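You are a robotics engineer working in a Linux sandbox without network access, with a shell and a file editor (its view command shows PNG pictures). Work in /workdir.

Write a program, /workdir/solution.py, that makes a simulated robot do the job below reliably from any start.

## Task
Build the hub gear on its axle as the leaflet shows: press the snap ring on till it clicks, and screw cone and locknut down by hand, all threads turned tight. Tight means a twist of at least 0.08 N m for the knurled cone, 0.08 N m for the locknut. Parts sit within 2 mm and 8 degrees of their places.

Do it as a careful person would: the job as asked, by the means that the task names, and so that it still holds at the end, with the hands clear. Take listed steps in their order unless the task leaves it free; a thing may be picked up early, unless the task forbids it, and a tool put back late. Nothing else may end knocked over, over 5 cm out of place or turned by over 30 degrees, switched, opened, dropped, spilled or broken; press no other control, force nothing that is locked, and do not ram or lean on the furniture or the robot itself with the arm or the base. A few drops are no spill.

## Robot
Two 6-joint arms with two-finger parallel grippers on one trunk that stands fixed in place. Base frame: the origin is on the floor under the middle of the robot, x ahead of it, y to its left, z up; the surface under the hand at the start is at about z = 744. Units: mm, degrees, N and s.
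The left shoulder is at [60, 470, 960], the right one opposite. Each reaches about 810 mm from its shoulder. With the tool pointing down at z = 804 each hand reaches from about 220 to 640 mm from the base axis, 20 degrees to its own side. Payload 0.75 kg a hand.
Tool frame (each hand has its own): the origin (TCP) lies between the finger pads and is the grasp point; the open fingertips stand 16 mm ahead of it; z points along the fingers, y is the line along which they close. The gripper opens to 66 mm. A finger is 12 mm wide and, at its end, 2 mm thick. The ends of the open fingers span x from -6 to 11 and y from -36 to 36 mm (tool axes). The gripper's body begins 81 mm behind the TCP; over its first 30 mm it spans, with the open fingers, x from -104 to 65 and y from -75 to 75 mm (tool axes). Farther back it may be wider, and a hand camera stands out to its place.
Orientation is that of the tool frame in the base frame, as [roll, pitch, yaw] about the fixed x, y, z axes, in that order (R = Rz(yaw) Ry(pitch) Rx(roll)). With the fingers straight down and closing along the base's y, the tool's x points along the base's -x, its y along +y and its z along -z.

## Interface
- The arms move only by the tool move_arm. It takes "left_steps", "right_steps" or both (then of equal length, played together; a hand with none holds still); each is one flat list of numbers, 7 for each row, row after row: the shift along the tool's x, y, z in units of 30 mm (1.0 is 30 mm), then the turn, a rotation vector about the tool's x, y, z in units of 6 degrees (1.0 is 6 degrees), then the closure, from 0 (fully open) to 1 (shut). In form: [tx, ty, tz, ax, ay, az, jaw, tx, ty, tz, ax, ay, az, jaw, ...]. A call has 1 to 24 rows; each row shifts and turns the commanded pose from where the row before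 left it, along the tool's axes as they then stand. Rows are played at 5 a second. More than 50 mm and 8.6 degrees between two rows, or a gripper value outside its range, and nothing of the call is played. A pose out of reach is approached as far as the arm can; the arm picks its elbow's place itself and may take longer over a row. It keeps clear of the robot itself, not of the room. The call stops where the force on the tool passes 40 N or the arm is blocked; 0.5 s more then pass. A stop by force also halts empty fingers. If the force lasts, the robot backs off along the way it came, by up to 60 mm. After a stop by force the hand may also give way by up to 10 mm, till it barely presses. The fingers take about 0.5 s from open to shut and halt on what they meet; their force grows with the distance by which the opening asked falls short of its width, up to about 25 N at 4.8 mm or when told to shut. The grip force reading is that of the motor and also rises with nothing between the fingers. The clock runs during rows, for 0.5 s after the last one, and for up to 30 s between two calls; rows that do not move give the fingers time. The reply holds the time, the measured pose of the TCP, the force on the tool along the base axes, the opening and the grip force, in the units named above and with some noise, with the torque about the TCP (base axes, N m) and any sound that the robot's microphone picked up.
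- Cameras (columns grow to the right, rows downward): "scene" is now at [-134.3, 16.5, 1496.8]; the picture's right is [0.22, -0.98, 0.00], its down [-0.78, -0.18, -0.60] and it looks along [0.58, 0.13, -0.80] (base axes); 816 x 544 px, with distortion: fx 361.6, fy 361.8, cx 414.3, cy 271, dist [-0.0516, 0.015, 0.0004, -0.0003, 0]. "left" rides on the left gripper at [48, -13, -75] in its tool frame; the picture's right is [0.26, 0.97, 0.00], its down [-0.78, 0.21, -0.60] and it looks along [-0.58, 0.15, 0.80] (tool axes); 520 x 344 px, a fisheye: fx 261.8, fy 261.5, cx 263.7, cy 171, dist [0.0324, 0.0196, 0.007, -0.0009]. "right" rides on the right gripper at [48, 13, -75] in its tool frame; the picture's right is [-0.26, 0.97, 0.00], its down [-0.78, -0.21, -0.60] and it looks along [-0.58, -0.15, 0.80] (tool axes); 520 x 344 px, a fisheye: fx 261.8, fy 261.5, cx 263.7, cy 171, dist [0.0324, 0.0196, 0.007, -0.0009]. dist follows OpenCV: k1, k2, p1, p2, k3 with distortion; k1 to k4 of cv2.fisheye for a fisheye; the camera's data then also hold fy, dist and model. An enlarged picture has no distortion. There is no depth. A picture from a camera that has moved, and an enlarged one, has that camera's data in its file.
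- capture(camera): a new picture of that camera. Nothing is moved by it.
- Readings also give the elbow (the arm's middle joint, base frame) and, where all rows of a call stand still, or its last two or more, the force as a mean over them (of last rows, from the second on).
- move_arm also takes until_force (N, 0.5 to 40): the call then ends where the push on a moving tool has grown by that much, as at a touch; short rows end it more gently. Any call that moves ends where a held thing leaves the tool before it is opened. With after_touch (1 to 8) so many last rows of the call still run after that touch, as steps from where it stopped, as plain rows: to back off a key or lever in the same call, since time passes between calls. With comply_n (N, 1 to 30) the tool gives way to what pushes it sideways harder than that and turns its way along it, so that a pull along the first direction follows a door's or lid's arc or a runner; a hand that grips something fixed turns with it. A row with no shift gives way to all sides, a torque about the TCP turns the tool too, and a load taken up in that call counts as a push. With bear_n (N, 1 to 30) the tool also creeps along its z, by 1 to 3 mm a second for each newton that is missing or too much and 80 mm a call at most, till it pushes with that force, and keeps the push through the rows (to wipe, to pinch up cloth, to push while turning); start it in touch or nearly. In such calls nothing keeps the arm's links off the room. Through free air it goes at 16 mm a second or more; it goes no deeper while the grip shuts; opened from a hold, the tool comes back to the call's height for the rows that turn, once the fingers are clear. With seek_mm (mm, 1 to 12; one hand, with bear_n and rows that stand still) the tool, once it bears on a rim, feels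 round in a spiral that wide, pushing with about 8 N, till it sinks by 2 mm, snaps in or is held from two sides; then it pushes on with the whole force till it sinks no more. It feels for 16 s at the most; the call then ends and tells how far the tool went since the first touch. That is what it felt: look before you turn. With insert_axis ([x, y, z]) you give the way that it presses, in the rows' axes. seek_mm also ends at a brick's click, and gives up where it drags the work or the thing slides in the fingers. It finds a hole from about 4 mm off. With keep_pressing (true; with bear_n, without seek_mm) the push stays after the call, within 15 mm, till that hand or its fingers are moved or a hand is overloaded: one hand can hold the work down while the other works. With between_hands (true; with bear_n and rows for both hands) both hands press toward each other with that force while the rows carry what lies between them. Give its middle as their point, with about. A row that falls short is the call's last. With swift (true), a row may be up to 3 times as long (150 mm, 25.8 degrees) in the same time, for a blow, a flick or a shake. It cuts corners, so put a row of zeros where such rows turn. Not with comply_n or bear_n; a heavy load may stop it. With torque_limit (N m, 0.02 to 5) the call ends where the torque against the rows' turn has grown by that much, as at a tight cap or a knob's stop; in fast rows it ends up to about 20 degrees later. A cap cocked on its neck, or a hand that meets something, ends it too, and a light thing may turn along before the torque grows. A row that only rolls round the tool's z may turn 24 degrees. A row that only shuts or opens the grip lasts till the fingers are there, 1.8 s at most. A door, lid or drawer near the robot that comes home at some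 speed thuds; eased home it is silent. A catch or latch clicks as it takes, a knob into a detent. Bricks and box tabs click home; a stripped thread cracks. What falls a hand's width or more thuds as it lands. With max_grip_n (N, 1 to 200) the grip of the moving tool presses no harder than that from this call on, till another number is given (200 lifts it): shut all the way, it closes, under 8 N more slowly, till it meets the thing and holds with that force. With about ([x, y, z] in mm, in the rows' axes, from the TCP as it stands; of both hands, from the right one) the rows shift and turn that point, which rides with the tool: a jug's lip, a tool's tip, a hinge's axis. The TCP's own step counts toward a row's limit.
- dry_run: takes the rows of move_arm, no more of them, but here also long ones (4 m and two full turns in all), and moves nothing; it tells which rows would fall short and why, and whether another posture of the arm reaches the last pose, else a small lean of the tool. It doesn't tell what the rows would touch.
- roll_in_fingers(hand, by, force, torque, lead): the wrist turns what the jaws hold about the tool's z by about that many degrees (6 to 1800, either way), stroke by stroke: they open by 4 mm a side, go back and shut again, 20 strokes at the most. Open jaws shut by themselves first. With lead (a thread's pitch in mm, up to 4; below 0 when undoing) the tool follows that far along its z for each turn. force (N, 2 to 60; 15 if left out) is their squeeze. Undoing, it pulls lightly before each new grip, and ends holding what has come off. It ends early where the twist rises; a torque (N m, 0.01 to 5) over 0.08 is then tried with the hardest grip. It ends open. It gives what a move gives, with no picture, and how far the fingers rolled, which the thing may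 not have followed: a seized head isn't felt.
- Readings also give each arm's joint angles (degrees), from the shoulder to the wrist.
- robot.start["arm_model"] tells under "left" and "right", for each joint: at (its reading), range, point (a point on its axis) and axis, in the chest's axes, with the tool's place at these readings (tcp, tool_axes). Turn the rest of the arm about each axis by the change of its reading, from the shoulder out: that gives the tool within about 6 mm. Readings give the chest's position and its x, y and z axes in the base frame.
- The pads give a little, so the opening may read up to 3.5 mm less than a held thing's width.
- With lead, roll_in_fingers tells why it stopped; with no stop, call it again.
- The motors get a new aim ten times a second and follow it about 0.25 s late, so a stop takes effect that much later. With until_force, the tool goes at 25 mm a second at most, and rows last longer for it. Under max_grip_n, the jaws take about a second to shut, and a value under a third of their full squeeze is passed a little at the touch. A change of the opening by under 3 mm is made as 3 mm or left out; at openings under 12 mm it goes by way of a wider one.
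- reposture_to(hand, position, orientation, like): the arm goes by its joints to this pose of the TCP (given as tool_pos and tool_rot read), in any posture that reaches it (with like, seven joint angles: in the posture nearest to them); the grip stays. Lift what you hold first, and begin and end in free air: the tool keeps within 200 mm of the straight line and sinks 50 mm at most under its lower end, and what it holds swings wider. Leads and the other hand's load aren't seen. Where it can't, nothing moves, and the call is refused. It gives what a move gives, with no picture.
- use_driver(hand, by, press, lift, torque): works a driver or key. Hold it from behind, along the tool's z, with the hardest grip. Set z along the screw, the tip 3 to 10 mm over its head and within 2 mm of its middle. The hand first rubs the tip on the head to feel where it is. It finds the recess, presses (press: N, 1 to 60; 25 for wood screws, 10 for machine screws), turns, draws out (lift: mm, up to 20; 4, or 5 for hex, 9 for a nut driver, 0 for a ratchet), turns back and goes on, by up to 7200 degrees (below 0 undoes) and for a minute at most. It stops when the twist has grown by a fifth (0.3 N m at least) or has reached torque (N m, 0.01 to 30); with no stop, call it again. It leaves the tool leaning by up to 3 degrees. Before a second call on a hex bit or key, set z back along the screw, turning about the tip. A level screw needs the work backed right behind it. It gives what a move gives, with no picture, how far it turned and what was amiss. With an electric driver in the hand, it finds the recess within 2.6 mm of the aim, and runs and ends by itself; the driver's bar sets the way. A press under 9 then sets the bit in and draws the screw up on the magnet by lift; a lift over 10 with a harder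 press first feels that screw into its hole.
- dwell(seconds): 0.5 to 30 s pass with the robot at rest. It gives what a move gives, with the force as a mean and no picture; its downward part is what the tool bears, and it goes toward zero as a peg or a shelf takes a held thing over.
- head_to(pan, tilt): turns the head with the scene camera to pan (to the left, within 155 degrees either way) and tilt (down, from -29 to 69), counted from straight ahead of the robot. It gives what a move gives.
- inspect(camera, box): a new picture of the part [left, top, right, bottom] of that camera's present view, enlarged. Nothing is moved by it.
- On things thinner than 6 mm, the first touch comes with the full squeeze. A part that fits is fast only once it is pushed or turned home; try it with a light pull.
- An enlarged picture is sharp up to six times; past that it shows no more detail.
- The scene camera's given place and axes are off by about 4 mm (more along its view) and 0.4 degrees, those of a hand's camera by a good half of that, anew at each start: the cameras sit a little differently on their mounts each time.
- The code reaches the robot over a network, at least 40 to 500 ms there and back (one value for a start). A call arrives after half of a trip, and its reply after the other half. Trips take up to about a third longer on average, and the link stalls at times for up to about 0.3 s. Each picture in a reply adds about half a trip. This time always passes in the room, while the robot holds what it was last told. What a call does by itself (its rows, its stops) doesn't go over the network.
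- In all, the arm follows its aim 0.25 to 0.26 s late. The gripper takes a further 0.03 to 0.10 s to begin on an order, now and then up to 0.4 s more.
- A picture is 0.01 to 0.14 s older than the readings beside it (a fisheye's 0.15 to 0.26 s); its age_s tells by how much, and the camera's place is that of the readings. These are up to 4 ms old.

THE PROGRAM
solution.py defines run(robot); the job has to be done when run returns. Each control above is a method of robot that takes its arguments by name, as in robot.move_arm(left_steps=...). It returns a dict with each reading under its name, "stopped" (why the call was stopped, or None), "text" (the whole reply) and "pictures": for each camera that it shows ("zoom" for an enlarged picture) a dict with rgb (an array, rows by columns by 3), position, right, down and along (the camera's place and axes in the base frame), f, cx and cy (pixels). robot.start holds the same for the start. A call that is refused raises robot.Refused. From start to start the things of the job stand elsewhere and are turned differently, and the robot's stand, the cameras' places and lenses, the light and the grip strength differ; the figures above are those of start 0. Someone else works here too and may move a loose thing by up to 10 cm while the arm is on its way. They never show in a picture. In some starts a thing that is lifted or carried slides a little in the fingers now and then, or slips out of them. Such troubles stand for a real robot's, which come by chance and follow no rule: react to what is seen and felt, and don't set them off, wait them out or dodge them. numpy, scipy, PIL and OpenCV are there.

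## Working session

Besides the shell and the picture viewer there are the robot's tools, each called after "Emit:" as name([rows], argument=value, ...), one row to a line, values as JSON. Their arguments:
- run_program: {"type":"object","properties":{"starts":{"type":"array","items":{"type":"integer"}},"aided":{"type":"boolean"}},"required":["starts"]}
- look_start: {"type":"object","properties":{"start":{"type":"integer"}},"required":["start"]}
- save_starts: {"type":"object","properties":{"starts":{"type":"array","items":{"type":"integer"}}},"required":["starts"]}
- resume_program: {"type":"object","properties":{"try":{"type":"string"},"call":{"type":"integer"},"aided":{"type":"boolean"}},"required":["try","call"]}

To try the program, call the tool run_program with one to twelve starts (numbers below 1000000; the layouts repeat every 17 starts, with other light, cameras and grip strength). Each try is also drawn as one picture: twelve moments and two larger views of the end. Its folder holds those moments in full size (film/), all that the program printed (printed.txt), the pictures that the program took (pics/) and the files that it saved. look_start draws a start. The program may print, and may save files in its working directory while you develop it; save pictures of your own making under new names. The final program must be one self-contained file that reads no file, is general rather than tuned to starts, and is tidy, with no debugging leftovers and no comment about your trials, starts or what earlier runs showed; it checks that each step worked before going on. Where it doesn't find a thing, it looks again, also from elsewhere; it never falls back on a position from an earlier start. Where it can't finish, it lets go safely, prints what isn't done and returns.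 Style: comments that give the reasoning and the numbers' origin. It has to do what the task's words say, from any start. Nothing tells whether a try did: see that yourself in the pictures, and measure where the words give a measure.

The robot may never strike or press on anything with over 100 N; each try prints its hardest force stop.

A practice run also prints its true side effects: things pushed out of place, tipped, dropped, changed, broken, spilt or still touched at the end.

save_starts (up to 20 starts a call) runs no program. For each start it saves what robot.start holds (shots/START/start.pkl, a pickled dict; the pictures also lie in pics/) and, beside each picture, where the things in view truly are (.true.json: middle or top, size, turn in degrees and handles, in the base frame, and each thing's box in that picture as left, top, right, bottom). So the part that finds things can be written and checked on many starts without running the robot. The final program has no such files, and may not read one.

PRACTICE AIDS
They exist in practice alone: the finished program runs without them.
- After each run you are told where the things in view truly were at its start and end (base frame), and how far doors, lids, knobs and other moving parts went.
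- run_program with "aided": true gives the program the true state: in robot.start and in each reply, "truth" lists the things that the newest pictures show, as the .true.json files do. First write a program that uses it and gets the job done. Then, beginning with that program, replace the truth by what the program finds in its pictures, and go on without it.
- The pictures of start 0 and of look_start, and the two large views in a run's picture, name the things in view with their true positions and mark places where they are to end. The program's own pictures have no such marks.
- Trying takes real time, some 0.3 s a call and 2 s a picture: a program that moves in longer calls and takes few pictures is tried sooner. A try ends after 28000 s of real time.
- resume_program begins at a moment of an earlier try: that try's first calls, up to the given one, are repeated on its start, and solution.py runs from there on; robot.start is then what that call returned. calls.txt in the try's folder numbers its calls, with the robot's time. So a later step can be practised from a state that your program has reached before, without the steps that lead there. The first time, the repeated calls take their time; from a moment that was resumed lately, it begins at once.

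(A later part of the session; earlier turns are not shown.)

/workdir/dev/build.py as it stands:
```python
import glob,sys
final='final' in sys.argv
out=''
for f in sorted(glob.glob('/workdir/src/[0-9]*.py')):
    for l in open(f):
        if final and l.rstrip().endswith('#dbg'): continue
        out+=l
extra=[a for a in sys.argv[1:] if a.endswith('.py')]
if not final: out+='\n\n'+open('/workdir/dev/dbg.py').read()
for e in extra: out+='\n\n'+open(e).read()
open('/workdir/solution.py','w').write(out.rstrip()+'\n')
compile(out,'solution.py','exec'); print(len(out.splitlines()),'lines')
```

```bash
cd /workdir; awk '/RESULT flipped/{f=1} f' runs/071_start374/log.txt | grep -v "approach\|sink\|redo\|checkpoint\|stand \|twists" | cut -c1-150 | head -130
```

```text
RESULT flipped locknut 90
  choose locknut direct inf pick 21.6 seat 1.6 lean 90
    loose locknut score 0.76 lean 90 [-0.79 -0.02 -0.29] [232.71 -52.26 755.52]
  pick locknut right cost 44.4 b 60 tilt -118 turn 0 lift 2.0 slope 0
    shut: miss [-0.02  0.56  0.16] 
    shut: width 16.6 of 18.6
    held locknut score 0.68 w 16.0 [-0.08 -1.75  0.47 -9.78 -0.47 -3.55]
    held locknut score 0.69 w 16.0 [ 0.05  0.01 -0.15 -0.06  0.   -0.01]
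    attempt 0: above 0.5 lift 0.0 mouth 0
  choose locknut direct 31.4 pick 23.2 seat 1.6 lean 90
    loose locknut score 0.78 lean 90 [ 3.29  3.53 -2.17] [326.59  14.93 753.61]
  pick locknut left cost 30.6 b 60 tilt -40 turn 240 lift 0.0 slope 0
    shut: miss [-0.2  -0.28  0.76] 
    shut: width 18.6 of 18.6
    held locknut score 0.83 w 18.6 [-0.68 -0.07 -0.11 -0.56 -0.04  0.88]
    held locknut score 0.81 w 18.6 [ 0.05  0.01  0.03 -0.15  0.13 -0.05]
    attempt 0: above -1.0 lift 0.0 mouth 3
    held locknut score 0.86 w 18.6 [-0.03 -0.01  0.11  0.03  0.04 -0.05]
    check locknut score 0.86 [ 0.06 -0.33 -4.46 -0.03  0.06  0.23]
  stroke locknut left by -240 tilt 2 cost 1.6
    check locknut score 0.89 [-0.4  -0.43 -3.5  -0.04 -0.16  0.06]
    slid past: left -0.5 turns 0.0
RESULT turn_over locknut
  choose locknut direct 30.0 pick 1.6 seat 21.5 lean 0
    loose locknut score 0.87 lean 0 [0.28 0.44 0.17] [383.03  68.66 852.67]
  pick locknut left cost 30.0 b 60 tilt -46 turn 0 lift 0.0 slope 0
    shut: miss [ 0.15  0.59 -0.68] 
    shut: width 22.4 of 18.6
Trouble: the fingers did not get hold of the locknut.
   lost ['locknut']
   examine [383.15  68.65 852.34] [('locknut', 445, np.float64(0.77), 1, array([383.,  68., 856.]))]
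   missing []
  stroke locknut left by -240 tilt 2 cost 1.7
    check locknut score 0.88 [-0.27 -0.5   0.72 -0.34  0.39 -0.94]
    slid past: left -0.3 turns 0.0
RESULT turn_over locknut
  choose locknut direct 30.1 pick 1.6 seat 21.5 lean 0
    loose locknut score 0.91 lean 0 [0.25 0.15 0.28] [383.14  68.3  853.01]
  pick locknut left cost 30.0 b 60 tilt -46 turn 0 lift 0.0 slope 0
    shut: miss [ 0.31 -0.74  0.84] 
    shut: width 21.4 of 18.6
Trouble: the fingers did not get hold of the locknut.
   lost ['locknut']
   examine [383.15  68.65 852.34] [('locknut', 441, np.float64(0.75), 1, array([383.,  68., 857.]))]
   missing []
  stroke locknut left by -240 tilt 2 cost 1.7
    check locknut score 0.90 [-0.33 -0.28  0.78 -0.54 -0.16 -0.53]
    slid past: left -0.2 turns 0.0
RESULT turn_over locknut
  choose locknut direct 30.1 pick 1.6 seat 21.4 lean 0
    loose locknut score 0.79 lean 0 [ 0.26  0.06 -0.16] [383.09  68.44 852.63]
  pick locknut left cost 30.1 b 0 tilt 50 turn 240 lift 0.0 slope 0
    shut: miss [-0.6  -0.02  0.42] 
    shut: width 22.4 of 18.6
Trouble: the fingers did not get hold of the locknut.
   lost ['locknut']
   examine [383.15  68.65 852.34] [('locknut', 466, np.float64(0.77), 1, array([383.,  68., 857.]))]
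   missing []
  stroke locknut left by -240 tilt 2 cost 1.7
    check locknut score 0.91 [-0.14 -0.4   0.59 -0.31  0.33 -0.51]
    slid past: left -0.4 turns 0.0
RESULT turn_over locknut
  choose locknut direct 30.1 pick 1.6 seat 21.4 lean 0
    loose locknut score 0.83 lean 0 [-0.04  0.38  0.46] [382.97  68.64 853.05]
  pick locknut left cost 30.1 b 240 tilt 50 turn 0 lift 0.0 slope 0
    shut: miss [0.35 0.9  0.02] 
    shut: width 21.1 of 18.6
Trouble: the fingers did not get hold of the locknut.
   lost ['locknut']
   examine [383.15  68.65 852.34] [('locknut', 405, np.float64(0.67), 1, array([383.,  68., 856.]))]
   missing []
  stroke locknut left by -240 tilt 2 cost 1.7
    check locknut score 0.90 [-0.22 -0.42  0.64 -0.58  0.1  -0.35]
    slid past: left -0.4 turns 0.0
RESULT turn_over locknut
  choose locknut direct 30.4 pick 1.6 seat 21.5 lean 0
    loose locknut score 0.88 lean 0 [ 0.09 -0.02  0.16] [383.03  68.22 852.81]
  pick locknut left cost 30.5 b 0 tilt -40 turn 60 lift 0.0 slope 0
    shut: miss [-0.32  0.33 -0.23] 
    shut: width 16.3 of 18.6
    held locknut score 0.53 w 16.3 [ 0.32 -0.11 -0.58 -0.98  3.37  0.94]
    held locknut score 0.44 w 16.3 [ 0.14  0.25  0.15  2.04  0.48 -5.69]
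    attempt 0: above -0.6 lift 0.0 mouth 0
  choose locknut direct inf pick 22.0 seat 1.6 lean 90
    loose locknut score 0.75 lean 90 [ 3.44 -2.22 -1.92] [333.3  134.23 753.87]
  pick locknut left cost 43.1 b 120 tilt 116 turn 120 lift 0.0 slope 0
    shut: miss [ 0.91 -0.51 -0.05] 
    shut: width 18.6 of 18.6
    held locknut score 0.88 w 18.6 [-0.49 -0.07 -0.95  0.27 -0.15 -0.34]
    held locknut score 0.85 w 18.6 [ 0.04 -0.01 -0.05  0.04  0.01 -0.  ]
    attempt 0: above -1.5 lift 0.0 mouth 0
  choose locknut direct 29.8 pick 21.5 seat 1.6 lean 90
    loose locknut score 0.61 lean 90 [-0.73 -0.27 -1.23] [343.91 240.07 754.58]
  pick locknut left cost 30.0 b 120 tilt 50 turn 300 lift 0.0 slope 0
    shut: miss [0.27 0.22 0.25] 
    shut: width 18.6 of 18.6
    held locknut score 0.74 w 18.6 [-0.11 -0.09  0.29  0.32 -0.13  0.09]
    held locknut score 0.75 w 18.6 [ 0.    0.02  0.22  0.08 -0.07  0.11]
    attempt 0: above -0.3 lift 0.0 mouth 3
    held locknut score 0.72 w 18.6 [ 0.63 -0.02 -0.92  1.68  0.06  1.61]
    check locknut score 0.75 [-0.45  0.09  1.8  -0.12 -0.01 -0.09]
  stroke locknut left by -300 tilt -16 cost 2.6
    check locknut score 0.85 [-0.29  0.01  2.69  0.12 -0.25  0.23]
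    shut: miss [-0.97 -1.5   0.36] 
    shut: width 16.3 of 17
    left 5.7 turns 0.8 tight False
  stroke locknut left by -300 tilt -16 cost 2.8
    check locknut score 0.83 [-0.08 -0.08  2.26  0.07 -0.16  0.03]
    shut: miss [ 0.16 -1.07  0.57] 
    shut: width 16.3 of 17
    left 5.0 turns 1.7 tight False
  stroke locknut left by -300 tilt -16 cost 2.9
    check locknut score 0.85 [-0.31 -0.02  2.21 -0.01 -0.2   0.58]
    shut: miss [-0.7  -0.    0.59] 
    shut: width 16.3 of 17
    left 4.2 turns 2.5 tight False
  stroke locknut left by -240 tilt 2 cost 1.6
    check locknut score 0.91 [-0.4  -0.24  2.08 -0.18 -0.14  0.4 ]
    shut: miss [ 1.23 -0.4   0.91] 
    shut: width 16.3 of 17
    left 3.3 turns 3.2 tight False
  stroke locknut left by -240 tilt 2 cost 1.7
    check locknut score 0.90 [-0.37 -0.26  2.27 -0.08 -0.13  0.12]
    shut: miss [0.87 0.78 0.75] 
    shut: width 16.3 of 17
    left 2.6 turns 3.8 tight False
  stroke locknut left by -240 tilt 2 cost 1.7
    check locknut score 0.90 [-0.19 -0.28  2.4  -0.06 -0.12  0.28]
    shut: miss [-0.3  -0.47  0.44] 
    shut: width 16.3 of 17
```

```bash
cd /workdir; rm -rf src_bak_071; cp -r src src_bak_071; python3 dev/build.py final; awk 'length>120' solution.py | head; grep -n "dbg\|open(\|pickle\|os\.\|time\.\|print(" solution.py; python3 -m pyflakes solution.py 2>&1 | head; sed -n 1,125p solution.py
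```

```text
2524 lines
1367:def footprint(view, points):
1382:        mask &= ~footprint(view, points)
1777:                patch = changed[footprint(view, apply(part.T, part.kind.rims))]
2505:                print(f"Trouble: {trouble}.")
2518:        print("Done: the hub is built, the snap ring has clicked, and cone and locknut are tight.")
2520:        print(f"Not done: {trouble}, so this and all later steps of the leaflet are left.")
2524:        print(f"Not done: the hands are not back at rest, since {trouble}.")
python3.13: No module named pyflakes
"""Builds the hub gear on its axle, in the leaflet's order.

The arms are soft and lie degrees from where they are read, while the parts fit with a few tenths
of a mm. So the program first calibrates both arms on the axle stand. It then measures every part
in the fingers and every seat with the camera of the hand that does the job, and looks at each
part again after letting go. After any trouble it frees its hands, searches the bench and goes on.
"""

import math
from copy import copy
from functools import cache
from itertools import permutations, product

import cv2
import numpy as np
from scipy.optimize import least_squares
from scipy.spatial import ConvexHull
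from scipy.spatial.transform import Rotation

# ---------------------------------------------------------------------------------------------
# Frames. Lengths are in mm, angles in degrees; a pose is a 4 x 4 matrix.
# ---------------------------------------------------------------------------------------------

DEG = math.pi / 180
UP = np.array([0.0, 0.0, 1.0])


def rot(vector):
    return cv2.Rodrigues(np.asarray(vector, float) * DEG)[0]


def rotvec(matrix):
    return Rotation.from_matrix(matrix).as_rotvec() / DEG


def rot_y(angle):
    return rot([0, angle, 0])


def rot_z(angle):
    return rot([0, 0, angle])


def pose(position=(0, 0, 0), rotation=None):
    T = np.eye(4)
    T[:3, 3] = position
    if rotation is not None:
        T[:3, :3] = rotation
    return T


def inverse(T):
    return pose(-T[:3, :3].T @ T[:3, 3], T[:3, :3].T)


def apply(T, points):
    return np.asarray(points, float) @ T[:3, :3].T + T[:3, 3]


def shifted(T, shift):
    return pose(T[:3, 3] + shift, T[:3, :3])


def turned(T, vector, about):
    """T turned by a rotation vector (base axes) about a point."""
    R = rot(vector)
    return pose(about + R @ (T[:3, 3] - about), R @ T[:3, :3])


def unlikeness(poses, T):
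    """About the square of the angle (in radians) by which each of the poses is turned from T."""
    return 3 - (poses[..., :3, :3] * T[:3, :3]).sum((-1, -2))


def unit(v):
    return v / (np.linalg.norm(v, axis=-1, keepdims=True) + 1e-12)


def norm(v):
    return float(np.linalg.norm(v))


def wrap(angle, period=360.0):
    return (angle + period / 2) % period - period / 2


def heading(v):
    return math.atan2(v[1], v[0]) / DEG


def polar(radius, angle, z=0.0):
    return np.array([radius * math.cos(angle * DEG), radius * math.sin(angle * DEG), z])


def lean_of(T):
    return math.acos(np.clip(T[2, 2], -1, 1)) / DEG


def yaw_of(T):
    return math.atan2(T[1, 0] - T[0, 1], T[0, 0] + T[1, 1]) / DEG


# ---------------------------------------------------------------------------------------------
# Seeing. Each thing is a wire model; its pose is found by laying the wires on the picture's
# edges. This needs no colour thresholds, so the light and the cameras' colour casts matter little.
# ---------------------------------------------------------------------------------------------

CHANCE = 0.25  # how well a wrong pose's edges match at best, on average


class Shape:
    """Edges to look for, and the solids that can hide them, in the thing's own frame."""

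    def __init__(self):
        self.points, self.tangents = np.zeros((0, 3)), np.zeros((0, 3))
        self.tags = np.zeros(0, int)
        self.barrels, self.tubes, self.blocks = [], [], []

    def _edge(self, points, tangents, tag):
        self.points = np.vstack([self.points, points])
        self.tangents = np.vstack([self.tangents, unit(tangents)])
        self.tags = np.append(self.tags, np.full(len(points), tag))
        return self

    def circle(self, radius, z, at=(0, 0), tag=0, span=(0, 360), step=1.0):
```

```bash
cd /workdir; grep -v "#dbg" src/20_vision.py
```

```text
# ---------------------------------------------------------------------------------------------
# Seeing. Each thing is a wire model; its pose is found by laying the wires on the picture's
# edges. This needs no colour thresholds, so the light and the cameras' colour casts matter little.
# ---------------------------------------------------------------------------------------------

CHANCE = 0.25  # how well a wrong pose's edges match at best, on average


class Shape:
    """Edges to look for, and the solids that can hide them, in the thing's own frame."""

    def __init__(self):
        self.points, self.tangents = np.zeros((0, 3)), np.zeros((0, 3))
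        self.tags = np.zeros(0, int)
        self.barrels, self.tubes, self.blocks = [], [], []

    def _edge(self, points, tangents, tag):
        self.points = np.vstack([self.points, points])
        self.tangents = np.vstack([self.tangents, unit(tangents)])
        self.tags = np.append(self.tags, np.full(len(points), tag))
        return self

    def circle(self, radius, z, at=(0, 0), tag=0, span=(0, 360), step=1.0):
        count = max(6, int(np.clip(2 * math.pi * radius / step, 28, 120) * (span[1] - span[0]) / 360))
        a = (span[0] + (np.arange(count) + 0.5) / count * (span[1] - span[0])) * DEG
        c, s = np.cos(a), np.sin(a)
        return self._edge(np.stack([at[0] + radius * c, at[1] + radius * s, 0 * a + z], 1),
                          np.stack([-s, c, 0 * a], 1), tag)

    def line(self, a, b, tag=0, step=1.0):
        a, b = np.asarray(a, float), np.asarray(b, float)
        count = max(1, int(round(norm(b - a) / step)))
        t = (np.arange(count)[:, None] + 0.5) / count
        return self._edge(a + t * (b - a), np.tile(b - a, (count, 1)), tag)

    def outline(self, corners, z, tag=0, step=1.0):
        for a, b in zip(corners, np.roll(corners, -1, 0)):
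            self.line([a[0], a[1], z], [b[0], b[1], z], tag, step)
        return self

    def barrel(self, radius, z0, z1, at=(0, 0), tag=0):
        """A cylinder's two side contours, which depend on where it is seen from."""
        self.barrels.append((radius, z0, z1, np.asarray(at, float), tag))
        return self

    def tube(self, inner, outer, z0, z1, at=(0, 0)):
        self.tubes.append((inner, outer, z0, z1, np.asarray(at, float)))
        return self

    def block(self, corners):
        """A convex solid, kept as its faces' planes."""
        self.blocks.append(ConvexHull(np.asarray(corners, float)).equations)
        return self

    def prism(self, corners, z0, z1):
        return self.block([[x, y, z] for x, y in corners for z in (z0, z1)])

    def add(self, other, T):
        """Take in another shape that stands upright at T, but for its tagged edges."""
        plain, z = other.tags == 0, T[2, 3]
        self._edge(apply(T, other.points[plain]), other.tangents[plain] @ T[:3, :3].T, 0)
        self.barrels += [(r, z0 + z, z1 + z, apply(T, [*at, 0])[:2], 0)
                         for r, z0, z1, at, tag in other.barrels if not tag]
        self.tubes += [(r0, r1, z0 + z, z1 + z, apply(T, [*at, 0])[:2]) for r0, r1, z0, z1, at in other.tubes]
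        self.blocks += [planes @ inverse(T) for planes in other.blocks]
        return self

    def edges(self, eye):
        points, tangents, tags = [self.points], [self.tangents], [self.tags]
        for radius, z0, z1, at, tag in self.barrels:
            way = eye[:2] - at
            if norm(way) > 1.2 * radius:
                count = int(np.clip((z1 - z0) / 0.8, 3, 30))
                z = z0 + (np.arange(count) + 0.5) / count * (z1 - z0)
                for side in (-1, 1):
                    foot = polar(radius, heading(way) + side * math.acos(radius / norm(way)) / DEG)
                    points.append(foot + [at[0], at[1], 0] + z[:, None] * UP)
                    tangents.append(np.tile(UP, (count, 1)))
                    tags.append(np.full(count, tag))
        return np.vstack(points), np.vstack(tangents), np.concatenate(tags)

    def holds(self, points):
        """Which points lie more than a mm deep in one of the solids."""
        held = np.zeros(len(points), bool)
        for inner, outer, z0, z1, at in self.tubes:
            r, z = np.linalg.norm(points[:, :2] - at, axis=1), points[:, 2]
            held |= (r > inner + (inner > 0)) & (r < outer - 1) & (z > z0 + 1) & (z < z1 - 1)
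        for planes in self.blocks:
            held |= (points @ planes[:, :3].T + planes[:, 3]).max(1) < -1
        return held

    def hides(self, points, eye, grow):
        """Which points lie behind one of the solids, these being grown by so many mm."""
        way = eye - points
        hidden = np.zeros(len(points), bool)
        rise = np.where(np.abs(way[:, 2]) < 1e-6, 1e-6, way[:, 2])
        for inner, outer, z0, z1, at in self.tubes:
            ta, tb = (z0 - grow - points[:, 2]) / rise, (z1 + grow - points[:, 2]) / rise
            t0, t1 = np.maximum(np.minimum(ta, tb), 0), np.minimum(np.maximum(ta, tb), 1)
            p, w = points[:, :2] - at, way[:, :2]
            nearest = np.minimum(np.maximum(-(p * w).sum(1) / ((w * w).sum(1) + 1e-9), t0), t1)
            r0, r1, least = (np.linalg.norm(p + t[:, None] * w, axis=1) for t in (t0, t1, nearest))
            hidden |= (t0 < t1) & (least < outer + grow) & (np.maximum(r0, r1) > inner - grow - (inner == 0))
        for planes in self.blocks:
            out, rate = points @ planes[:, :3].T + planes[:, 3] - grow, way @ planes[:, :3].T
            t = -out / np.where(np.abs(rate) < 1e-9, 1e-9, rate)
            hidden |= np.where(rate < 0, t, 0).max(1).clip(0) < np.where(rate >= 0, t, 1).min(1).clip(None, 1)
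        return hidden


class View:
    """An enlarged picture (it has no distortion) with the pose that its camera is taken to have."""

    def __init__(self, picture, camera=None):
        self.camera = camera_pose(picture) if camera is None else camera
        self.f, self.centre = picture["f"], np.array([picture["cx"], picture["cy"]])
        self.rgb = np.asarray(picture["rgb"], np.float32)
        self.size = np.array(self.rgb.shape[1::-1])
        # The square root evens out the contrast of dark and of bright parts.
        self.image = cv2.GaussianBlur(16 * np.sqrt(self.rgb + 8), (0, 0), 0.8)
        self._fields = {}

    def project(self, points):
        p = (np.asarray(points, float) - self.camera[:3, 3]) @ self.camera[:3, :3]
        return self.f * p[..., :2] / np.maximum(p[..., 2:], 1.0) + self.centre

    def ray(self, pixel):
        return self.camera[:3, :3] @ np.append((np.asarray(pixel) - self.centre) / self.f, 1)

    def on_level(self, pixel, z):
        way = self.ray(pixel)
        return self.camera[:3, 3] + way * (z - self.camera[2, 3]) / way[2]

    def scale(self, point):
        """Pixels per mm at a point."""
        return self.f / max(1.0, (point - self.camera[:3, 3]) @ self.camera[:3, 2])

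    def inside(self, pixels, margin=3):
        return ((pixels > margin) & (pixels < self.size - 1 - margin)).all(-1)

    def sample(self, pixels, image=None):
        pixels = np.asarray(pixels, np.float32)
        flat = pixels.reshape(len(pixels), -1, 2)
        got = cv2.remap(self.image if image is None else image, flat[..., 0], flat[..., 1],
                        cv2.INTER_LINEAR, borderMode=cv2.BORDER_REPLICATE)
        return got.reshape(pixels.shape[:-1] + (-1,))

    def field(self, shrink):
        if shrink not in self._fields:
            small = cv2.resize(self.image, None, fx=1 / shrink, fy=1 / shrink, interpolation=cv2.INTER_AREA)
            self._fields[shrink] = edge_field(small)
        return self._fields[shrink]

    def visible(self, shape, T, others=(), tags=None):
        """The shape's edge points (base frame) that nothing hides, with their tangents."""
        eye = apply(inverse(T), self.camera[:3, 3])
        points, tangents, tag = shape.edges(eye)
        keep = ~shape.hides(points, eye, -0.08)
        if tags is not None:
            keep &= np.isin(tag, tags)
        points, tangents, tag = apply(T, points[keep]), tangents[keep] @ T[:3, :3].T, tag[keep]
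        keep = (points - self.camera[:3, 3]) @ self.camera[:3, 2] > 10
        for other, place, grow in others:
            back = inverse(place)
            keep &= ~other.hides(apply(back, points), apply(back, self.camera[:3, 3]), grow)
        return points[keep], tangents[keep], tag[keep]

    def normals(self, points, tangents):
        pixels = self.project(points)
        along = unit(self.project(points + 0.1 * tangents) - pixels)
        return pixels, np.stack([-along[:, 1], along[:, 0]], 1)


def camera_pose(picture):
    u, _, vt = np.linalg.svd(np.stack([picture[k] for k in ("right", "down", "along")], 1))
    return pose(picture["position"], u @ vt)


def edge_field(image, floor=2.5):
    """Each pixel's edge direction as a doubled angle, so that dark-to-light and light-to-dark
    count alike. Its length saturates, so a faint true edge counts about as much as a glaring one."""
    gx, gy = (cv2.Sobel(image, cv2.CV_32F, *d, scale=1 / 8) for d in ((1, 0), (0, 1)))
    xx, yy, xy = (gx * gx).mean(2), (gy * gy).mean(2), (gx * gy).mean(2)
    return np.dstack([xx - yy, 2 * xy]) / (xx + yy + floor ** 2)[..., None]


def doubled(normals):
    return np.stack([normals[:, 0] ** 2 - normals[:, 1] ** 2, 2 * normals[:, 0] * normals[:, 1]], 1)


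def slide_scores(field, pixels, normals, reach):
    """How well the edges fit for every shift of up to so many pixels."""
    low = np.floor(pixels.min(0)).astype(int)
    cell = np.round(pixels - low).astype(int)
    pattern = np.zeros((cell[:, 1].max() + 1, cell[:, 0].max() + 1, 2), np.float32)
    np.add.at(pattern, (cell[:, 1], cell[:, 0]), doubled(normals) / len(pixels))
    move = np.float32([[1, 0, reach - low[0]], [0, 1, reach - low[1]]])
    window = cv2.warpAffine(field, move, (pattern.shape[1] + 2 * reach, pattern.shape[0] + 2 * reach),
                            flags=cv2.INTER_NEAREST)
    return cv2.matchTemplate(window, pattern, cv2.TM_CCORR)


def slide(view, shape, guesses, reach_mm, others=(), tags=None, shrink=2):
    """The best of the guessed poses, each shifted across the line of sight to where it fits best.
    The edges' evidence is summed, or a pose would win merely by hiding those that do not fit."""
    best = (-np.inf, guesses[0])
    for T in guesses:
        points, tangents, _ = view.visible(shape, T, others, tags)
        if len(points) < 8:
            continue
        middle = points.mean(0)
        scale = view.scale(middle)
        reach = int(reach_mm * scale / shrink) + 1
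        pixels, normals = view.normals(points, tangents)
        keep = view.inside(pixels, -reach * shrink)
        if keep.sum() < 8:
            continue
        scores = slide_scores(view.field(shrink), (pixels[keep] + 0.5) / shrink - 0.5, normals[keep], reach)
        row, column = np.unravel_index(scores.argmax(), scores.shape)
        total = (scores[row, column] - CHANCE) * keep.sum()
        if total > best[0]:
            best = (total, shifted(T, view.camera[:3, :2] @ [column - reach, row - reach] * shrink / scale))
    return best[1]


def matches(view, shape, T, others=()):
    """For each edge point in view, how well an edge of the picture runs along it (from -1 to 1), and its pixel."""
    pixels, normals = view.normals(*view.visible(shape, T, others)[:2])
    keep = view.inside(pixels)
    if keep.sum() < 8:
        return np.zeros(1), np.zeros((1, 2))
    shrink = 1 if view.scale(T[:3, 3]) < 5 else 2
    found = view.sample((pixels[keep] + 0.5) / shrink - 0.5, view.field(shrink))
    return (found * doubled(normals[keep])).sum(1), pixels[keep]


def agreement(view, shape, T, others=()):
    """About 0.8 for a right pose."""
    return float(matches(view, shape, T, others)[0].mean())


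def evidence(view, shape, T, others=()):
    return float((matches(view, shape, T, others)[0] - CHANCE).sum())


def nearest_edges(view, pixels, normals, reach):
    """Along each normal: the offset of the likeliest edge, and that edge's strength."""
    steps = np.arange(-math.ceil(reach) - 2, math.ceil(reach) + 2.1, 0.5)
    along = np.stack([normals[:, 1], -normals[:, 0]], 1)
    line = pixels[:, None] + steps[None, :, None] * normals[:, None]
    profile = sum(view.sample(line + k * along[:, None]) for k in (-1.5, 0, 1.5)) / 3
    slope = np.sqrt(((profile[:, 2:] - profile[:, :-2]) ** 2).mean(2))
    steps, mid = steps[2:-2], slope[:, 1:-1]
    peak = (mid >= slope[:, :-2]) & (mid > slope[:, 2:])
    merit = peak * mid / (mid + 6) * np.exp(-0.5 * (steps / (0.7 * reach)) ** 2)
    k, rows = merit.argmax(1), np.arange(len(pixels))
    a, b, c = slope[rows, k], slope[rows, k + 1], slope[rows, k + 2]
    offset = steps[k] + 0.25 * np.clip((a - c) / np.minimum(a - 2 * b + c, -1e-6), -1, 1)
    return offset, b * peak[rows, k]


class Fit:
    """A fitted pose, with the share and the number of the edge points that were found."""

    def __init__(self, T, share=0.0, count=0):
        self.T, self.share, self.count = T, share, count


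def spread(shift, lean, yaw, height=None):
    """The information matrix of a guess with these standard deviations."""
    return np.diag(1 / np.array([shift, shift, shift if height is None else height, lean, lean, yaw]) ** 2)


def pose_step(T, start):
    """From one pose to another: the shift of its origin, then the turn about that (base axes)."""
    return np.append(T[:3, 3] - start[:3, 3], rotvec(T[:3, :3] @ start[:3, :3].T))


def stepped(T, step):
    return pose(T[:3, 3] + step[:3], rot(step[3:]) @ T[:3, :3])


def refine(sights, shape, T, prior, expected=None, tags=None, reaches=(8, 5, 3, 3, 2, 2)):
    """Robust least squares of a shape's pose on the edges in one or more (view, hiders) pairs.
    The prior is the information matrix of the expected pose."""
    expected = T if expected is None else expected
    fit = Fit(T)
    for reach in reaches:
        rows, offsets, strengths = [], [], []
        for view, others in sights:
            points, tangents, _ = view.visible(shape, T, others, tags)
            pixels, normals = view.normals(points, tangents)
            keep = view.inside(pixels)
            if keep.any():
                points, pixels, normals = points[keep], pixels[keep], normals[keep]
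                offset, strength = nearest_edges(view, pixels, normals, reach)
                rate = np.stack([((view.project(points + 0.01 * e) - pixels) * normals).sum(1) / 0.01
                                 for e in np.eye(3)], 1)
                rows.append(np.hstack([rate, np.cross(points - T[:3, 3], rate) * DEG]))
                offsets.append(offset)
                strengths.append(strength)
        if sum(map(len, rows)) < 8:
            return Fit(T)
        J, offset, strength = np.vstack(rows), np.concatenate(offsets), np.concatenate(strengths)
        # Neighbouring points share their errors (bevels, glints), so one counts as 1.5 px.
        trust = strength ** 2 / (strength ** 2 + 2.5 ** 2) / 1.5 ** 2
        step = np.zeros(6)
        for _ in range(4):
            weight = trust * np.clip(1 - ((offset - J @ step) / (0.9 * reach)) ** 2, 0, 1) ** 2
            info = J.T @ (J * weight[:, None])
            step = np.linalg.solve(info + prior, J.T @ (weight * offset) - prior @ pose_step(T, expected))
        T = stepped(T, step)
        found = (np.abs(offset - J @ step) < 1.0) & (strength > 1.5)
        fit = Fit(T, float(found.mean()), int(found.sum()))
    return fit
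```

```bash
cd /workdir; grep -hv "#dbg" src/50_calibration.py src/55_finding.py
```

```text
# ---------------------------------------------------------------------------------------------
# Calibration. The hands lie degrees from where they are read. Views of the axle stand from several
# postures give each arm's joint offsets; a view of its own fingers gives the camera's mount.
# ---------------------------------------------------------------------------------------------

TABLE = 744.0
# The spreads that the robot's description gives for offsets, flex and camera mount.
ERROR_SPREAD = np.array([2, 2, 2, 4, 3, 5, 0.5, 0.5, 0.4, 2.5, 2.5, 2.5, 0.3, 0.3, 0.3])


def hand_rotation(bearing, tilt, roll=0.0, sideways=0.0):
    """Fingers down, then swung by tilt toward the bearing. With no roll the camera trails."""
    return rot_z(bearing) @ rot([sideways, 0, 0]) @ rot_y(180 - tilt) @ rot_z(roll)


def viewpoint(arm, R, point, distance):
    """The tool pose from which the camera sees a point between the fingertips, so far away."""
    eye = arm.mount()[:3, 3]
    return pose(point - R @ (eye + distance * unit(PADS - eye)), R)


class Calibration:
    """Both arms' errors and the axle's pose, fitted to all that the hand cameras have seen."""

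    def __init__(self, arms, axle):
        self.arms, self.axle, self.first_guess = arms, axle, axle
        self.stands, self.fingers = [], []

    def solve(self):
        middle = pose([0, 0, 50])

        def split(x):
            return {arm: x[15 * k:15 * k + 15] for k, arm in enumerate(self.arms)}, pose(x[30:33], rot_z(x[33]))

        def misfit(x):
            errors, axle = split(x)
            parts = [e / ERROR_SPREAD for e in errors.values()]
            parts.append(pose_step(axle, self.first_guess)[[0, 1, 2, 5]] / [6, 6, 1, 1])
            for arm, q, seen in self.stands:
                T = arm.true_pose(q, errors[arm]) @ arm.mount(errors[arm]) @ seen
                parts.append(pose_step(T @ middle, axle @ middle) / [0.25, 0.25, 0.25, 0.12, 0.12, 0.12])
            for arm, seen in self.fingers:
                T = arm.mount(errors[arm]) @ seen
                parts.append(pose_step(T @ pose(PADS), pose(PADS)) / [0.25, 0.25, 0.25, 0.5, 0.5, 0.5])
            return np.concatenate(parts)

        start = np.concatenate([arm.errors for arm in self.arms] + [self.axle[:3, 3], [yaw_of(self.axle)]])
        result = least_squares(misfit, start, loss="soft_l1", f_scale=2.0, max_nfev=25)
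        errors, self.axle = split(result.x)
        for arm in self.arms:
            arm.errors = errors[arm]

    def see_fingers(self, arm):
        shape = fingers_shape(arm.width)
        view = arm.look(apply(arm.tool, [[3, -38, 16], [3, 38, 16], [0, -38, -12], [0, 38, -12]]), 8)
        guesses = [shifted(arm.tool, depth * view.camera[:3, 2]) for depth in (-6, -4, -2, 0, 2, 4, 6)]
        T = slide(view, shape, guesses, 8, shrink=3)
        fit = refine([(view, ())], shape, T, spread(3, 0.3, 0.3), arm.tool, reaches=(10, 8, 5, 3, 2, 2))
        if fit.share > 0.55:
            self.fingers.append((arm, inverse(view.camera) @ fit.T))
        return fit.share > 0.55

    def see_stand(self, arm):
        known = sum(a is arm for a, _, _ in self.stands)
        doubt = (40, 20, 12)[min(known, 2)]
        corners = [[x, y, 0] for x, y in rectangle(32, 32)] + [[0, 0, AXLE_TOP]]
        view = arm.look(apply(self.axle, corners), doubt * 0.7)
        if view is None:
            return False
        hiders = [arm.fingers(2.0)]
        eye, middle = view.camera[:3, 3], apply(self.axle, [0, 0, 20])
        line = unit(middle - eye)
        guesses = [turned(shifted(self.axle, depth * line), angle * line, eye)
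                   for depth in ((-14, -7, 0, 7, 14) if known < 2 else (-5, 0, 5))
                   for angle in ((-9, -6, -3, 0, 3, 6, 9) if known < 2 else (-2, 0, 2))]
        T = slide(view, AXLE, guesses, doubt, tags=[PLATE], shrink=3)
        T = refine([(view, hiders)], AXLE, T, spread(20, 4, 4), tags=[PLATE], reaches=(10, 8, 6, 4, 3)).T
        fit = refine([(view, hiders)], AXLE, T, spread(20, 4, 4), reaches=(8, 6, 4, 3, 2, 2))
        good = fit.share > 0.45 and fit.count > 100
        if good:
            self.stands.append((arm, arm.q, inverse(view.camera) @ fit.T))
        return good

    def viewpoints(self, arm):
        """Postures that differ much in all three wrist joints, since these carry the largest errors."""
        point = apply(self.axle, [0, 0, 55])
        bearing = heading(point - SHOULDERS[arm.side])
        far = ((10, 0, 0), (0, 60, 0), (22, 35, 20), (30, 0, 0), (22, -35, -20), (0, -60, 0))
        near = ((5, -105, 0), (15, -150, 0), (-8, 0, 0), (5, 105, 0), (15, 150, 0))
        for k, (tilt, roll, sideways) in enumerate(far + near):
            distance, leeway = (230, 50) if k < len(far) else (180, 32)
            for more in range(0, 50, 5):
                T = viewpoint(arm, hand_rotation(bearing, tilt + more, roll, sideways), point, distance + more)
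                T[2, 3] = max(T[2, 3], TABLE + AXLE_TOP + leeway)
                if arm.room(T) > 3:
                    yield T
                    break


# ---------------------------------------------------------------------------------------------
# Finding things. Colour says where a thing might be; its edges decide whether it is there.
# ---------------------------------------------------------------------------------------------

# Log ratios red/green and green/blue, and log brightness, all relative to the mat, so that the
# light and the camera's cast drop out: mean and spread, measured on the kit.
TONES = {"mat": ((0, 0, -0.15), (0.06, 0.09, 0.35)), "steel": ((-0.2, -0.26, 0.3), (0.07, 0.09, 0.35)),
         "black": ((-0.19, -0.29, -1.1), (0.13, 0.17, 0.4)), "blue": ((-0.6, -0.65, -0.4), (0.2, 0.2, 0.5)),
         "brass": ((0, 0.6, 0), (0.12, 0.3, 0.45)), "bronze": ((0.35, 0.55, -0.25), (0.14, 0.3, 0.4))}


def level_grid(frame, xs, ys, z, step):
    x, y = np.meshgrid(np.arange(*xs, step), np.arange(*ys, step), indexing="ij")
    return apply(frame, np.stack([x, y, 0 * x + z], -1))


def tone_maps(view, axle):
    """For each tone, how likely each pixel of a wide view is to have it."""
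    pixels = view.project(level_grid(axle, *MAT, 0, 4).reshape(-1, 3))
    pixels = pixels[view.inside(pixels)]
    if len(pixels) < 50:
        return None
    rgb = cv2.GaussianBlur(view.rgb, (0, 0), 1.0) + 6
    colours = view.sample(pixels, rgb)
    brown = colours[(colours[:, 0] > 1.1 * colours[:, 1]) & (colours[:, 1] > 1.15 * colours[:, 2])]
    if len(brown) < 50:
        return None
    d = np.log(rgb / np.median(brown, 0))
    features = np.dstack([d[..., 0] - d[..., 1], d[..., 1] - d[..., 2], d.mean(2)])
    likes = {name: np.exp(-0.5 * (((features - mean) / scatter) ** 2).sum(2)).astype(np.float32)
             for name, (mean, scatter) in TONES.items()}
    total = sum(likes.values()) + 0.01
    return {name: like / total for name, like in likes.items()}


def find_axle(view):
    """The axle stand is the teal plate that has the bare axle on it and brown mat around it."""
    r, g, b = np.moveaxis(np.log(cv2.GaussianBlur(view.rgb, (0, 0), 1.5) + 6), 2, 0)
    _, _, stats, middles = cv2.connectedComponentsWithStats(((g - r > 0.2) & (b - r > 0.35)).astype(np.uint8))
    best = (0.45, None)
    for area, middle in zip(stats[1:, cv2.CC_STAT_AREA], middles[1:]):
        point = view.on_level(middle, TABLE)
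        if not 600 < area / view.scale(point) ** 2 < 12000:
            continue
        around = view.project([point + polar(65, a) for a in range(0, 360, 10)])
        red, green, _ = np.median(view.sample(around, view.rgb), 0)
        if red > 1.08 * green:
            T = slide(view, AXLE, [pose(point, rot_z(a)) for a in range(-40, 41, 4)], 25, shrink=1)
            T[:3, 3] = view.on_level(view.project(T[:3, 3]), TABLE)
            T = refine([(view, ())], AXLE, T, spread(10, 0.3, 4, 0.01), reaches=(3, 2, 2)).T
            score = agreement(view, AXLE, T)
            if score > best[0]:
                best = (score, pose(T[:3, 3], rot_z(yaw_of(T))))
    return best[1]


def resting_poses(kind, point, axle, doubt):
    """The ways in which a part can rest near a point: on the mat, on its peg, or leaning on a peg."""
    poses = [pose([point[0], point[1], axle[2, 3]])]
    for owner, x, y, radius, seat, _, _ in PEGS:
        peg = apply(axle, [x, y, 0])
        way = poses[0][:3, 3] - peg
        if owner is kind and norm(way) < doubt + 8 + 1.5 * seat:
            poses.append(pose(peg + seat * UP))
        if radius - doubt < norm(way) < radius + kind.radius + doubt and kind not in SLIM:
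            lean = min(math.atan2(seat, norm(way) - radius + kind.radius) / DEG, 25)
            poses.append(turned(poses[0], lean * np.cross(UP, unit(way)), poses[0][:3, 3] + kind.radius * unit(way)))
    return poses


def can_rest(kind, T, axle):
    """A part that lies level is either centred on its peg or clear of all pegs."""
    on_peg, through_peg = False, False
    for owner, x, y, radius, *_ in PEGS:
        way = T[:3, 3] - apply(axle, [x, y, 0])
        on_peg |= owner is kind and norm(way[:2]) < 4
        through_peg |= norm(way[:2]) < radius + 0.4 * kind.radius
    return lean_of(T) > 4 or (on_peg if T[2, 3] > axle[2, 3] + 2.5 else not through_peg)


def yawed(kind, poses, step=1.5):
    """Each of the poses in so many yaws that the part's rim moves by about `step` mm between them."""
    count = max(4, round(kind.period * DEG * kind.radius / step)) if kind.period else 1
    return [T @ pose(rotation=rot_z(k * kind.period / count)) for T in poses for k in range(count)]


def twists(kind, T, span, step=0.6):
    """T in yaws up to a span to either side, the part's rim moving by `step` mm between them."""
    angle = step / kind.radius / DEG
    count = round(min(span, kind.period / 2) / angle)
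    return [T @ pose(rotation=rot_z(k * angle)) for k in sorted(range(-count, count + 1), key=abs)]


def lock_on(view, shape, guesses, reach, hiders, prior, place=None):
    """The pose of a shape in a close-up, first coarsely, then finely. The prior draws it toward the
    place where it is expected, or else toward the best guess."""
    T = slide(view, shape, guesses, reach, hiders, shrink=max(2, round(view.scale(guesses[0][:3, 3]) / 4)))
    expected = T if place is None else pose(place[:3, 3], T[:3, :3])
    return refine([(view, hiders)], shape, T, prior, expected, reaches=(7, 5, 4, 3, 2, 2)).T


def likeliest(view, shape, T, rivals, hiders):
    """T, unless a rival pose fits clearly better. Points that fall within a third of a mm count as
    one, or a pose would win by piling its edges up on one edge of the picture."""
    def merit(other):
        scores, pixels = matches(view, shape, other, hiders)
        apart = np.linalg.norm(pixels[:, None] - pixels, axis=2) / view.scale(T[:3, 3])
        return ((scores - CHANCE) / np.exp(-(3 * apart) ** 2).sum(1)).sum()

    rival = max(rivals, key=merit)
    return rival if merit(rival) > 1.15 * merit(T) + 3 else T


def by_lugs(view, kind, T, hiders):
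    """The sprocket's 13 teeth look alike; only its lugs tell which is which."""
    turns = [T @ pose(rotation=rot_z(k * 360 / 13)) for k in range(13 if kind is SPROCKET else 1)]
    return max(turns, key=lambda T: evidence(view, kind.shape, T, hiders))


def ring_filter(inner, outer):
    """Responds with 1 to a ring of one tone whose hole and surroundings have other tones."""
    r = np.hypot(*np.mgrid[-1:1:(2 * int(outer + 6) + 1) * 1j, -1:1:(2 * int(outer + 6) + 1) * 1j]) * int(outer + 6)
    ring, rest = (r >= inner) & (r <= outer), ((r > outer + 2.5) & (r < outer + 6)) | (r < inner - 3)
    return (ring / ring.sum() - rest / rest.sum()).astype(np.float32)


def spot(view, axle, kinds, hiders=()):
    """Candidates for parts of these kinds in a wide view, as (merit, kind, pose)."""
    tones, found = tone_maps(view, axle), []
    if tones is None:
        return found
    shrink = max(1, round(view.scale(view.on_level(view.size / 2, TABLE)) / 2.5))
    for kind in kinds:
        inner, outer, z = kind.face
        grid = level_grid(axle, *(np.add(span, (-50, 50)) for span in MAT), z + 3, 1.0)
        pixels = view.project(grid)
        # A glint can wash out a part's own tone; it is then at least unlike the mat.
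        likeness = np.maximum(tones[kind.tone], 0.4 * (1 - tones["mat"]))
        top = view.sample(pixels, likeness)[..., 0] * view.inside(pixels, 0)
        response = cv2.filter2D(top, -1, ring_filter(inner, outer), borderType=cv2.BORDER_CONSTANT)
        response *= view.inside(pixels, 0.8 * outer * view.scale(axle[:3, 3]))
        for _ in range(12 if kind is PIN else kind.count + 3):
            cell = np.unravel_index(response.argmax(), response.shape)
            colour = float(response[cell])
            if colour < 0.2:
                break
            cv2.circle(response, (int(cell[1]), int(cell[0])), int(outer + 4), 0, -1)
            T = locate(view, kind, view.on_level(pixels[cell], axle[2, 3] + z), axle, hiders, 5, shrink)
            found.append((agreement(view, kind.shape, T, hiders) + 0.4 * colour, kind, T))
    return found


def locate(view, kind, point, axle, hiders, doubt, shrink):
    """The best pose of a part that rests within `doubt` mm of a point."""
    best = (-1.0, pose(point))
    for rest in resting_poses(kind, point, axle, doubt):
        T = slide(view, kind.shape, yawed(kind, [rest], 2.5), doubt, hiders, shrink=shrink)
        T = slide(view, kind.shape, twists(kind, T, 1.3 / kind.radius / DEG), 1.5, hiders, shrink=shrink)
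        T[:3, 3] = view.on_level(view.project(T[:3, 3]), rest[2, 3])
        flat = lean_of(rest) < 1
        prior = spread(3, 0.2 if kind in SLIM else 1 if flat else 4, 8, 0.5 if flat else 1)
        T = refine([(view, hiders)], kind.shape, T, prior, reaches=np.array([3, 2, 1.5]) * shrink).T
        T = by_lugs(view, kind, T, hiders)
        score = agreement(view, kind.shape, T, hiders) - 0.2 * (not can_rest(kind, T, axle))
        if score > best[0]:
            best = (score, T)
    return best[1]


def settled(kind, R, point, floor):
    """The pose of a part in an attitude, with its middle over a point, resting on a level."""
    T = pose(rotation=R)
    return shifted(T, np.append((point - kind.middle(T))[:2], floor - kind.lowest(T)))


def second_best(scores):
    """One picture can deceive, so of several views it takes two to show a thing."""
    return np.sort(scores, 0)[-min(len(scores), 2)]


def bar_contrast(view, hiders, grid, step, yaws):
    """For each yaw and each point of a level grid, how much bluer a pin's footprint is there than
    all that lies around it (a log ratio)."""
    pixels, free = view.project(grid), np.ones(grid.shape[:2], bool)
    for shape, place, grow in hiders:
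        back = inverse(place)
        hidden = shape.hides(apply(back, grid.reshape(-1, 3)), apply(back, view.camera[:3, 3]), grow)
        free &= ~hidden.reshape(free.shape)
    blue = cv2.GaussianBlur(np.log(view.sample(pixels, view.rgb)[..., 2] + 10), (0, 0), 1.1 / step)
    contrasts = []
    for yaw in yaws:
        R = rot_z(yaw)[:2, :2]
        on, off = (np.array([np.roll(blue, (R @ place / step).round().astype(int), (0, 1)) for place in places])
                   for places in ([(u, 0) for u in (-7, -2.4, 2.4, 7)], [*rectangle(6, 5), (13, 0), (-13, 0)]))
        contrasts.append((on.mean(0) + on.min(0) - off.mean(0) - off.max(0)) / 2 * (free & view.inside(pixels)))
    return contrasts


def lying_pin(sights, point, floors, doubt, step=0.4):
    """A lying pin mirrors the lamps in stripes that mislead the edges, but it shows as a bar of a
    contrast of 0.6 to 0.9. Its end toward the robot counts as its top, the easier way to stand it up."""
    best, yaws = (0.0, pose(point)), np.arange(0, 180, 12 * step)
    for floor in floors:
        middle = np.append(point[:2], floor + PIN.radius)
        grid = level_grid(pose(middle), *[(-doubt - 15, doubt + 15)] * 2, 0, step)
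        contrast = second_best([bar_contrast(*sight, grid, step, yaws) for sight in sights])
        contrast *= np.linalg.norm(grid - middle, axis=2) < doubt
        k, *cell = np.unravel_index(contrast.argmax(), contrast.shape)
        if contrast.max() > best[0]:
            way = min((shoulder - point for shoulder in SHOULDERS.values()), key=norm)
            yaw = yaws[k] + 90 * np.sign(polar(1, yaws[k]) @ way)
            best = (float(contrast.max()), settled(PIN, rot_z(yaw) @ ON_SIDE, grid[tuple(cell)], floor))
    return best


def fallen_poses(view, hiders, kind, point, floors, doubt):
    """The likeliest poses of a part that has come down near a point: level, leaning any way, or toppled."""
    leans = [np.eye(3)] + [rot(lean * polar(1, a)) for lean in (13, 26, 39) for a in range(0, 360, 45)]
    shrink, found = max(2, round(view.scale(point) / 2.5)), []

    def fit(guesses, reach):
        T = slide(view, kind.shape, guesses, reach, hiders, shrink=shrink)
        T[:3, 3] = view.on_level(view.project(T[:3, 3]), guesses[0][2, 3])
        return refine([(view, hiders)], kind.shape, T, spread(3, 5, 8, 3), reaches=(10, 8, 6, 4, 3, 2)).T

    for floor in floors:
        # The larger parts are nearly round, so a few yaws find them; all are tried on the best poses.
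        groups = [yawed(kind, [settled(kind, R, point, floor)], 2.5)[:6 if kind.radius > 9 else None] for R in leans]
        groups += [[settled(kind, rot_z(a) @ R, point, floor) for a in range(0, 360, 10)] for R in kind.falls]
        found += [fit(guesses, doubt) for guesses in groups]
    found.sort(key=lambda T: -evidence(view, kind.shape, T, hiders))
    return [by_lugs(view, kind, fit([T] + yawed(kind, [T], 1), 1), hiders) for T in found[:6]]


def triangulate(sights, first, shape, T):
    """A pose that was seen in one view, moved along the line of sight to where the others see it."""
    ray = unit(T[:3, 3] - first.camera[:3, 3])
    poses = [slide(view, shape, [shifted(T, depth * ray) for depth in range(-14, 15, 2)], 1.5, hiders, shrink=3)
             for view, hiders in sights if view is not first]
    return [refine(sights, shape, other, spread(3, 8, 8), reaches=(10, 8, 6, 4, 3)).T for other in poses] or [T]


def support(view, hiders, shape, T):
    """The evidence for a pose, and its agreement if hidden edges count as matched by chance. Two
    views disagree by some tenths of a mm, so the pose may shift by that."""
    T = refine([(view, hiders)], shape, T, spread(0.5, 1, 1), reaches=(4, 3, 2)).T
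    total = evidence(view, shape, T, hiders)
    return total, CHANCE + total / len(view.visible(shape, T)[0])


def locate_fallen(sights, kind, point, floors, doubt, fits=lambda T: True):
    """The best pose of a fallen part in one or more (view, hiders) pairs, among those that fit in
    where they are. Returns its evidence, its agreement (0 if there is none) and the pose."""
    found = []
    levels = np.linspace(min(floors) + 3, max(floors) - 3, int(np.ptp(floors) / 13) + 1) if len(floors) > 1 else floors
    for first, hiders in sights[:2]:
        for guess in fallen_poses(first, hiders, kind, point, levels, doubt):
            for T in triangulate(sights, first, kind.shape, guess):
                totals, scores = zip(*(support(*sight, kind.shape, T) for sight in sights))
                found.append((sum(totals), second_best(scores), T))
    if kind is PIN:
        contrast, T = lying_pin(sights, point, floors, doubt)
        found.append((110 * contrast * len(sights), contrast - 0.05, T))  # a pin shows about 110 edge points
    return max((f for f in found if f[1] > 0.48 and kind.lowest(f[2]) > TABLE - 8 and fits(f[2])),
               key=lambda f: f[0], default=(0.0, 0.0, None))


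def changes(view, before):
    """Which pixels differ between two pictures from the same place."""
    now, then = (np.log(cv2.GaussianBlur(v.rgb, (0, 0), 1.2) + 10) for v in (view, before))
    return np.abs(now - then - np.median(now - then, (0, 1))).max(2) > 0.2


def footprint(view, points):
    """The pixels that the hull of these points covers."""
    mask = np.zeros(view.size[::-1], np.uint8)
    return cv2.fillConvexPoly(mask, cv2.convexHull(view.project(points).round().astype(np.int32)), 1) > 0


def strays(view, before, bench):
    """The places at which something has appeared that is neither mat nor a known thing, largest first."""
    tones = tone_maps(view, bench.axle)
    mask = changes(view, before) & (tones is not None and tones["mat"] < 0.5)
    things = [apply(part.T, part.kind.rims * [1.15, 1.15, 1.1]) for part in bench.known()]
    things += [apply(bench.axle, [[x, y, z] + polar(radius + 1, a)
                                  for a in range(0, 360, 30) for z in (0, max(seat, top))])
               for _, x, y, radius, seat, _, top in PEGS]
    for points in things:
        mask &= ~footprint(view, points)
    scale = view.scale(bench.axle[:3, 3])
    mask = cv2.morphologyEx(mask.astype(np.uint8), cv2.MORPH_CLOSE, np.ones((int(3 * scale) + 1,) * 2))
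    boxes = sorted(cv2.connectedComponentsWithStats(mask)[2][1:], key=lambda box: -box[4])
    return [view.on_level([x + w / 2, y + h / 2], bench.axle[2, 3] + 4)
            for x, y, w, h, area in boxes if area > 25 * scale ** 2]
```

```bash
cd /workdir; python3 dev/build.py final; cp solution.py final_072.py; md5sum solution.py
```

```text
2524 lines
17c020660635a29d8820c45735bb12fb  solution.py
```

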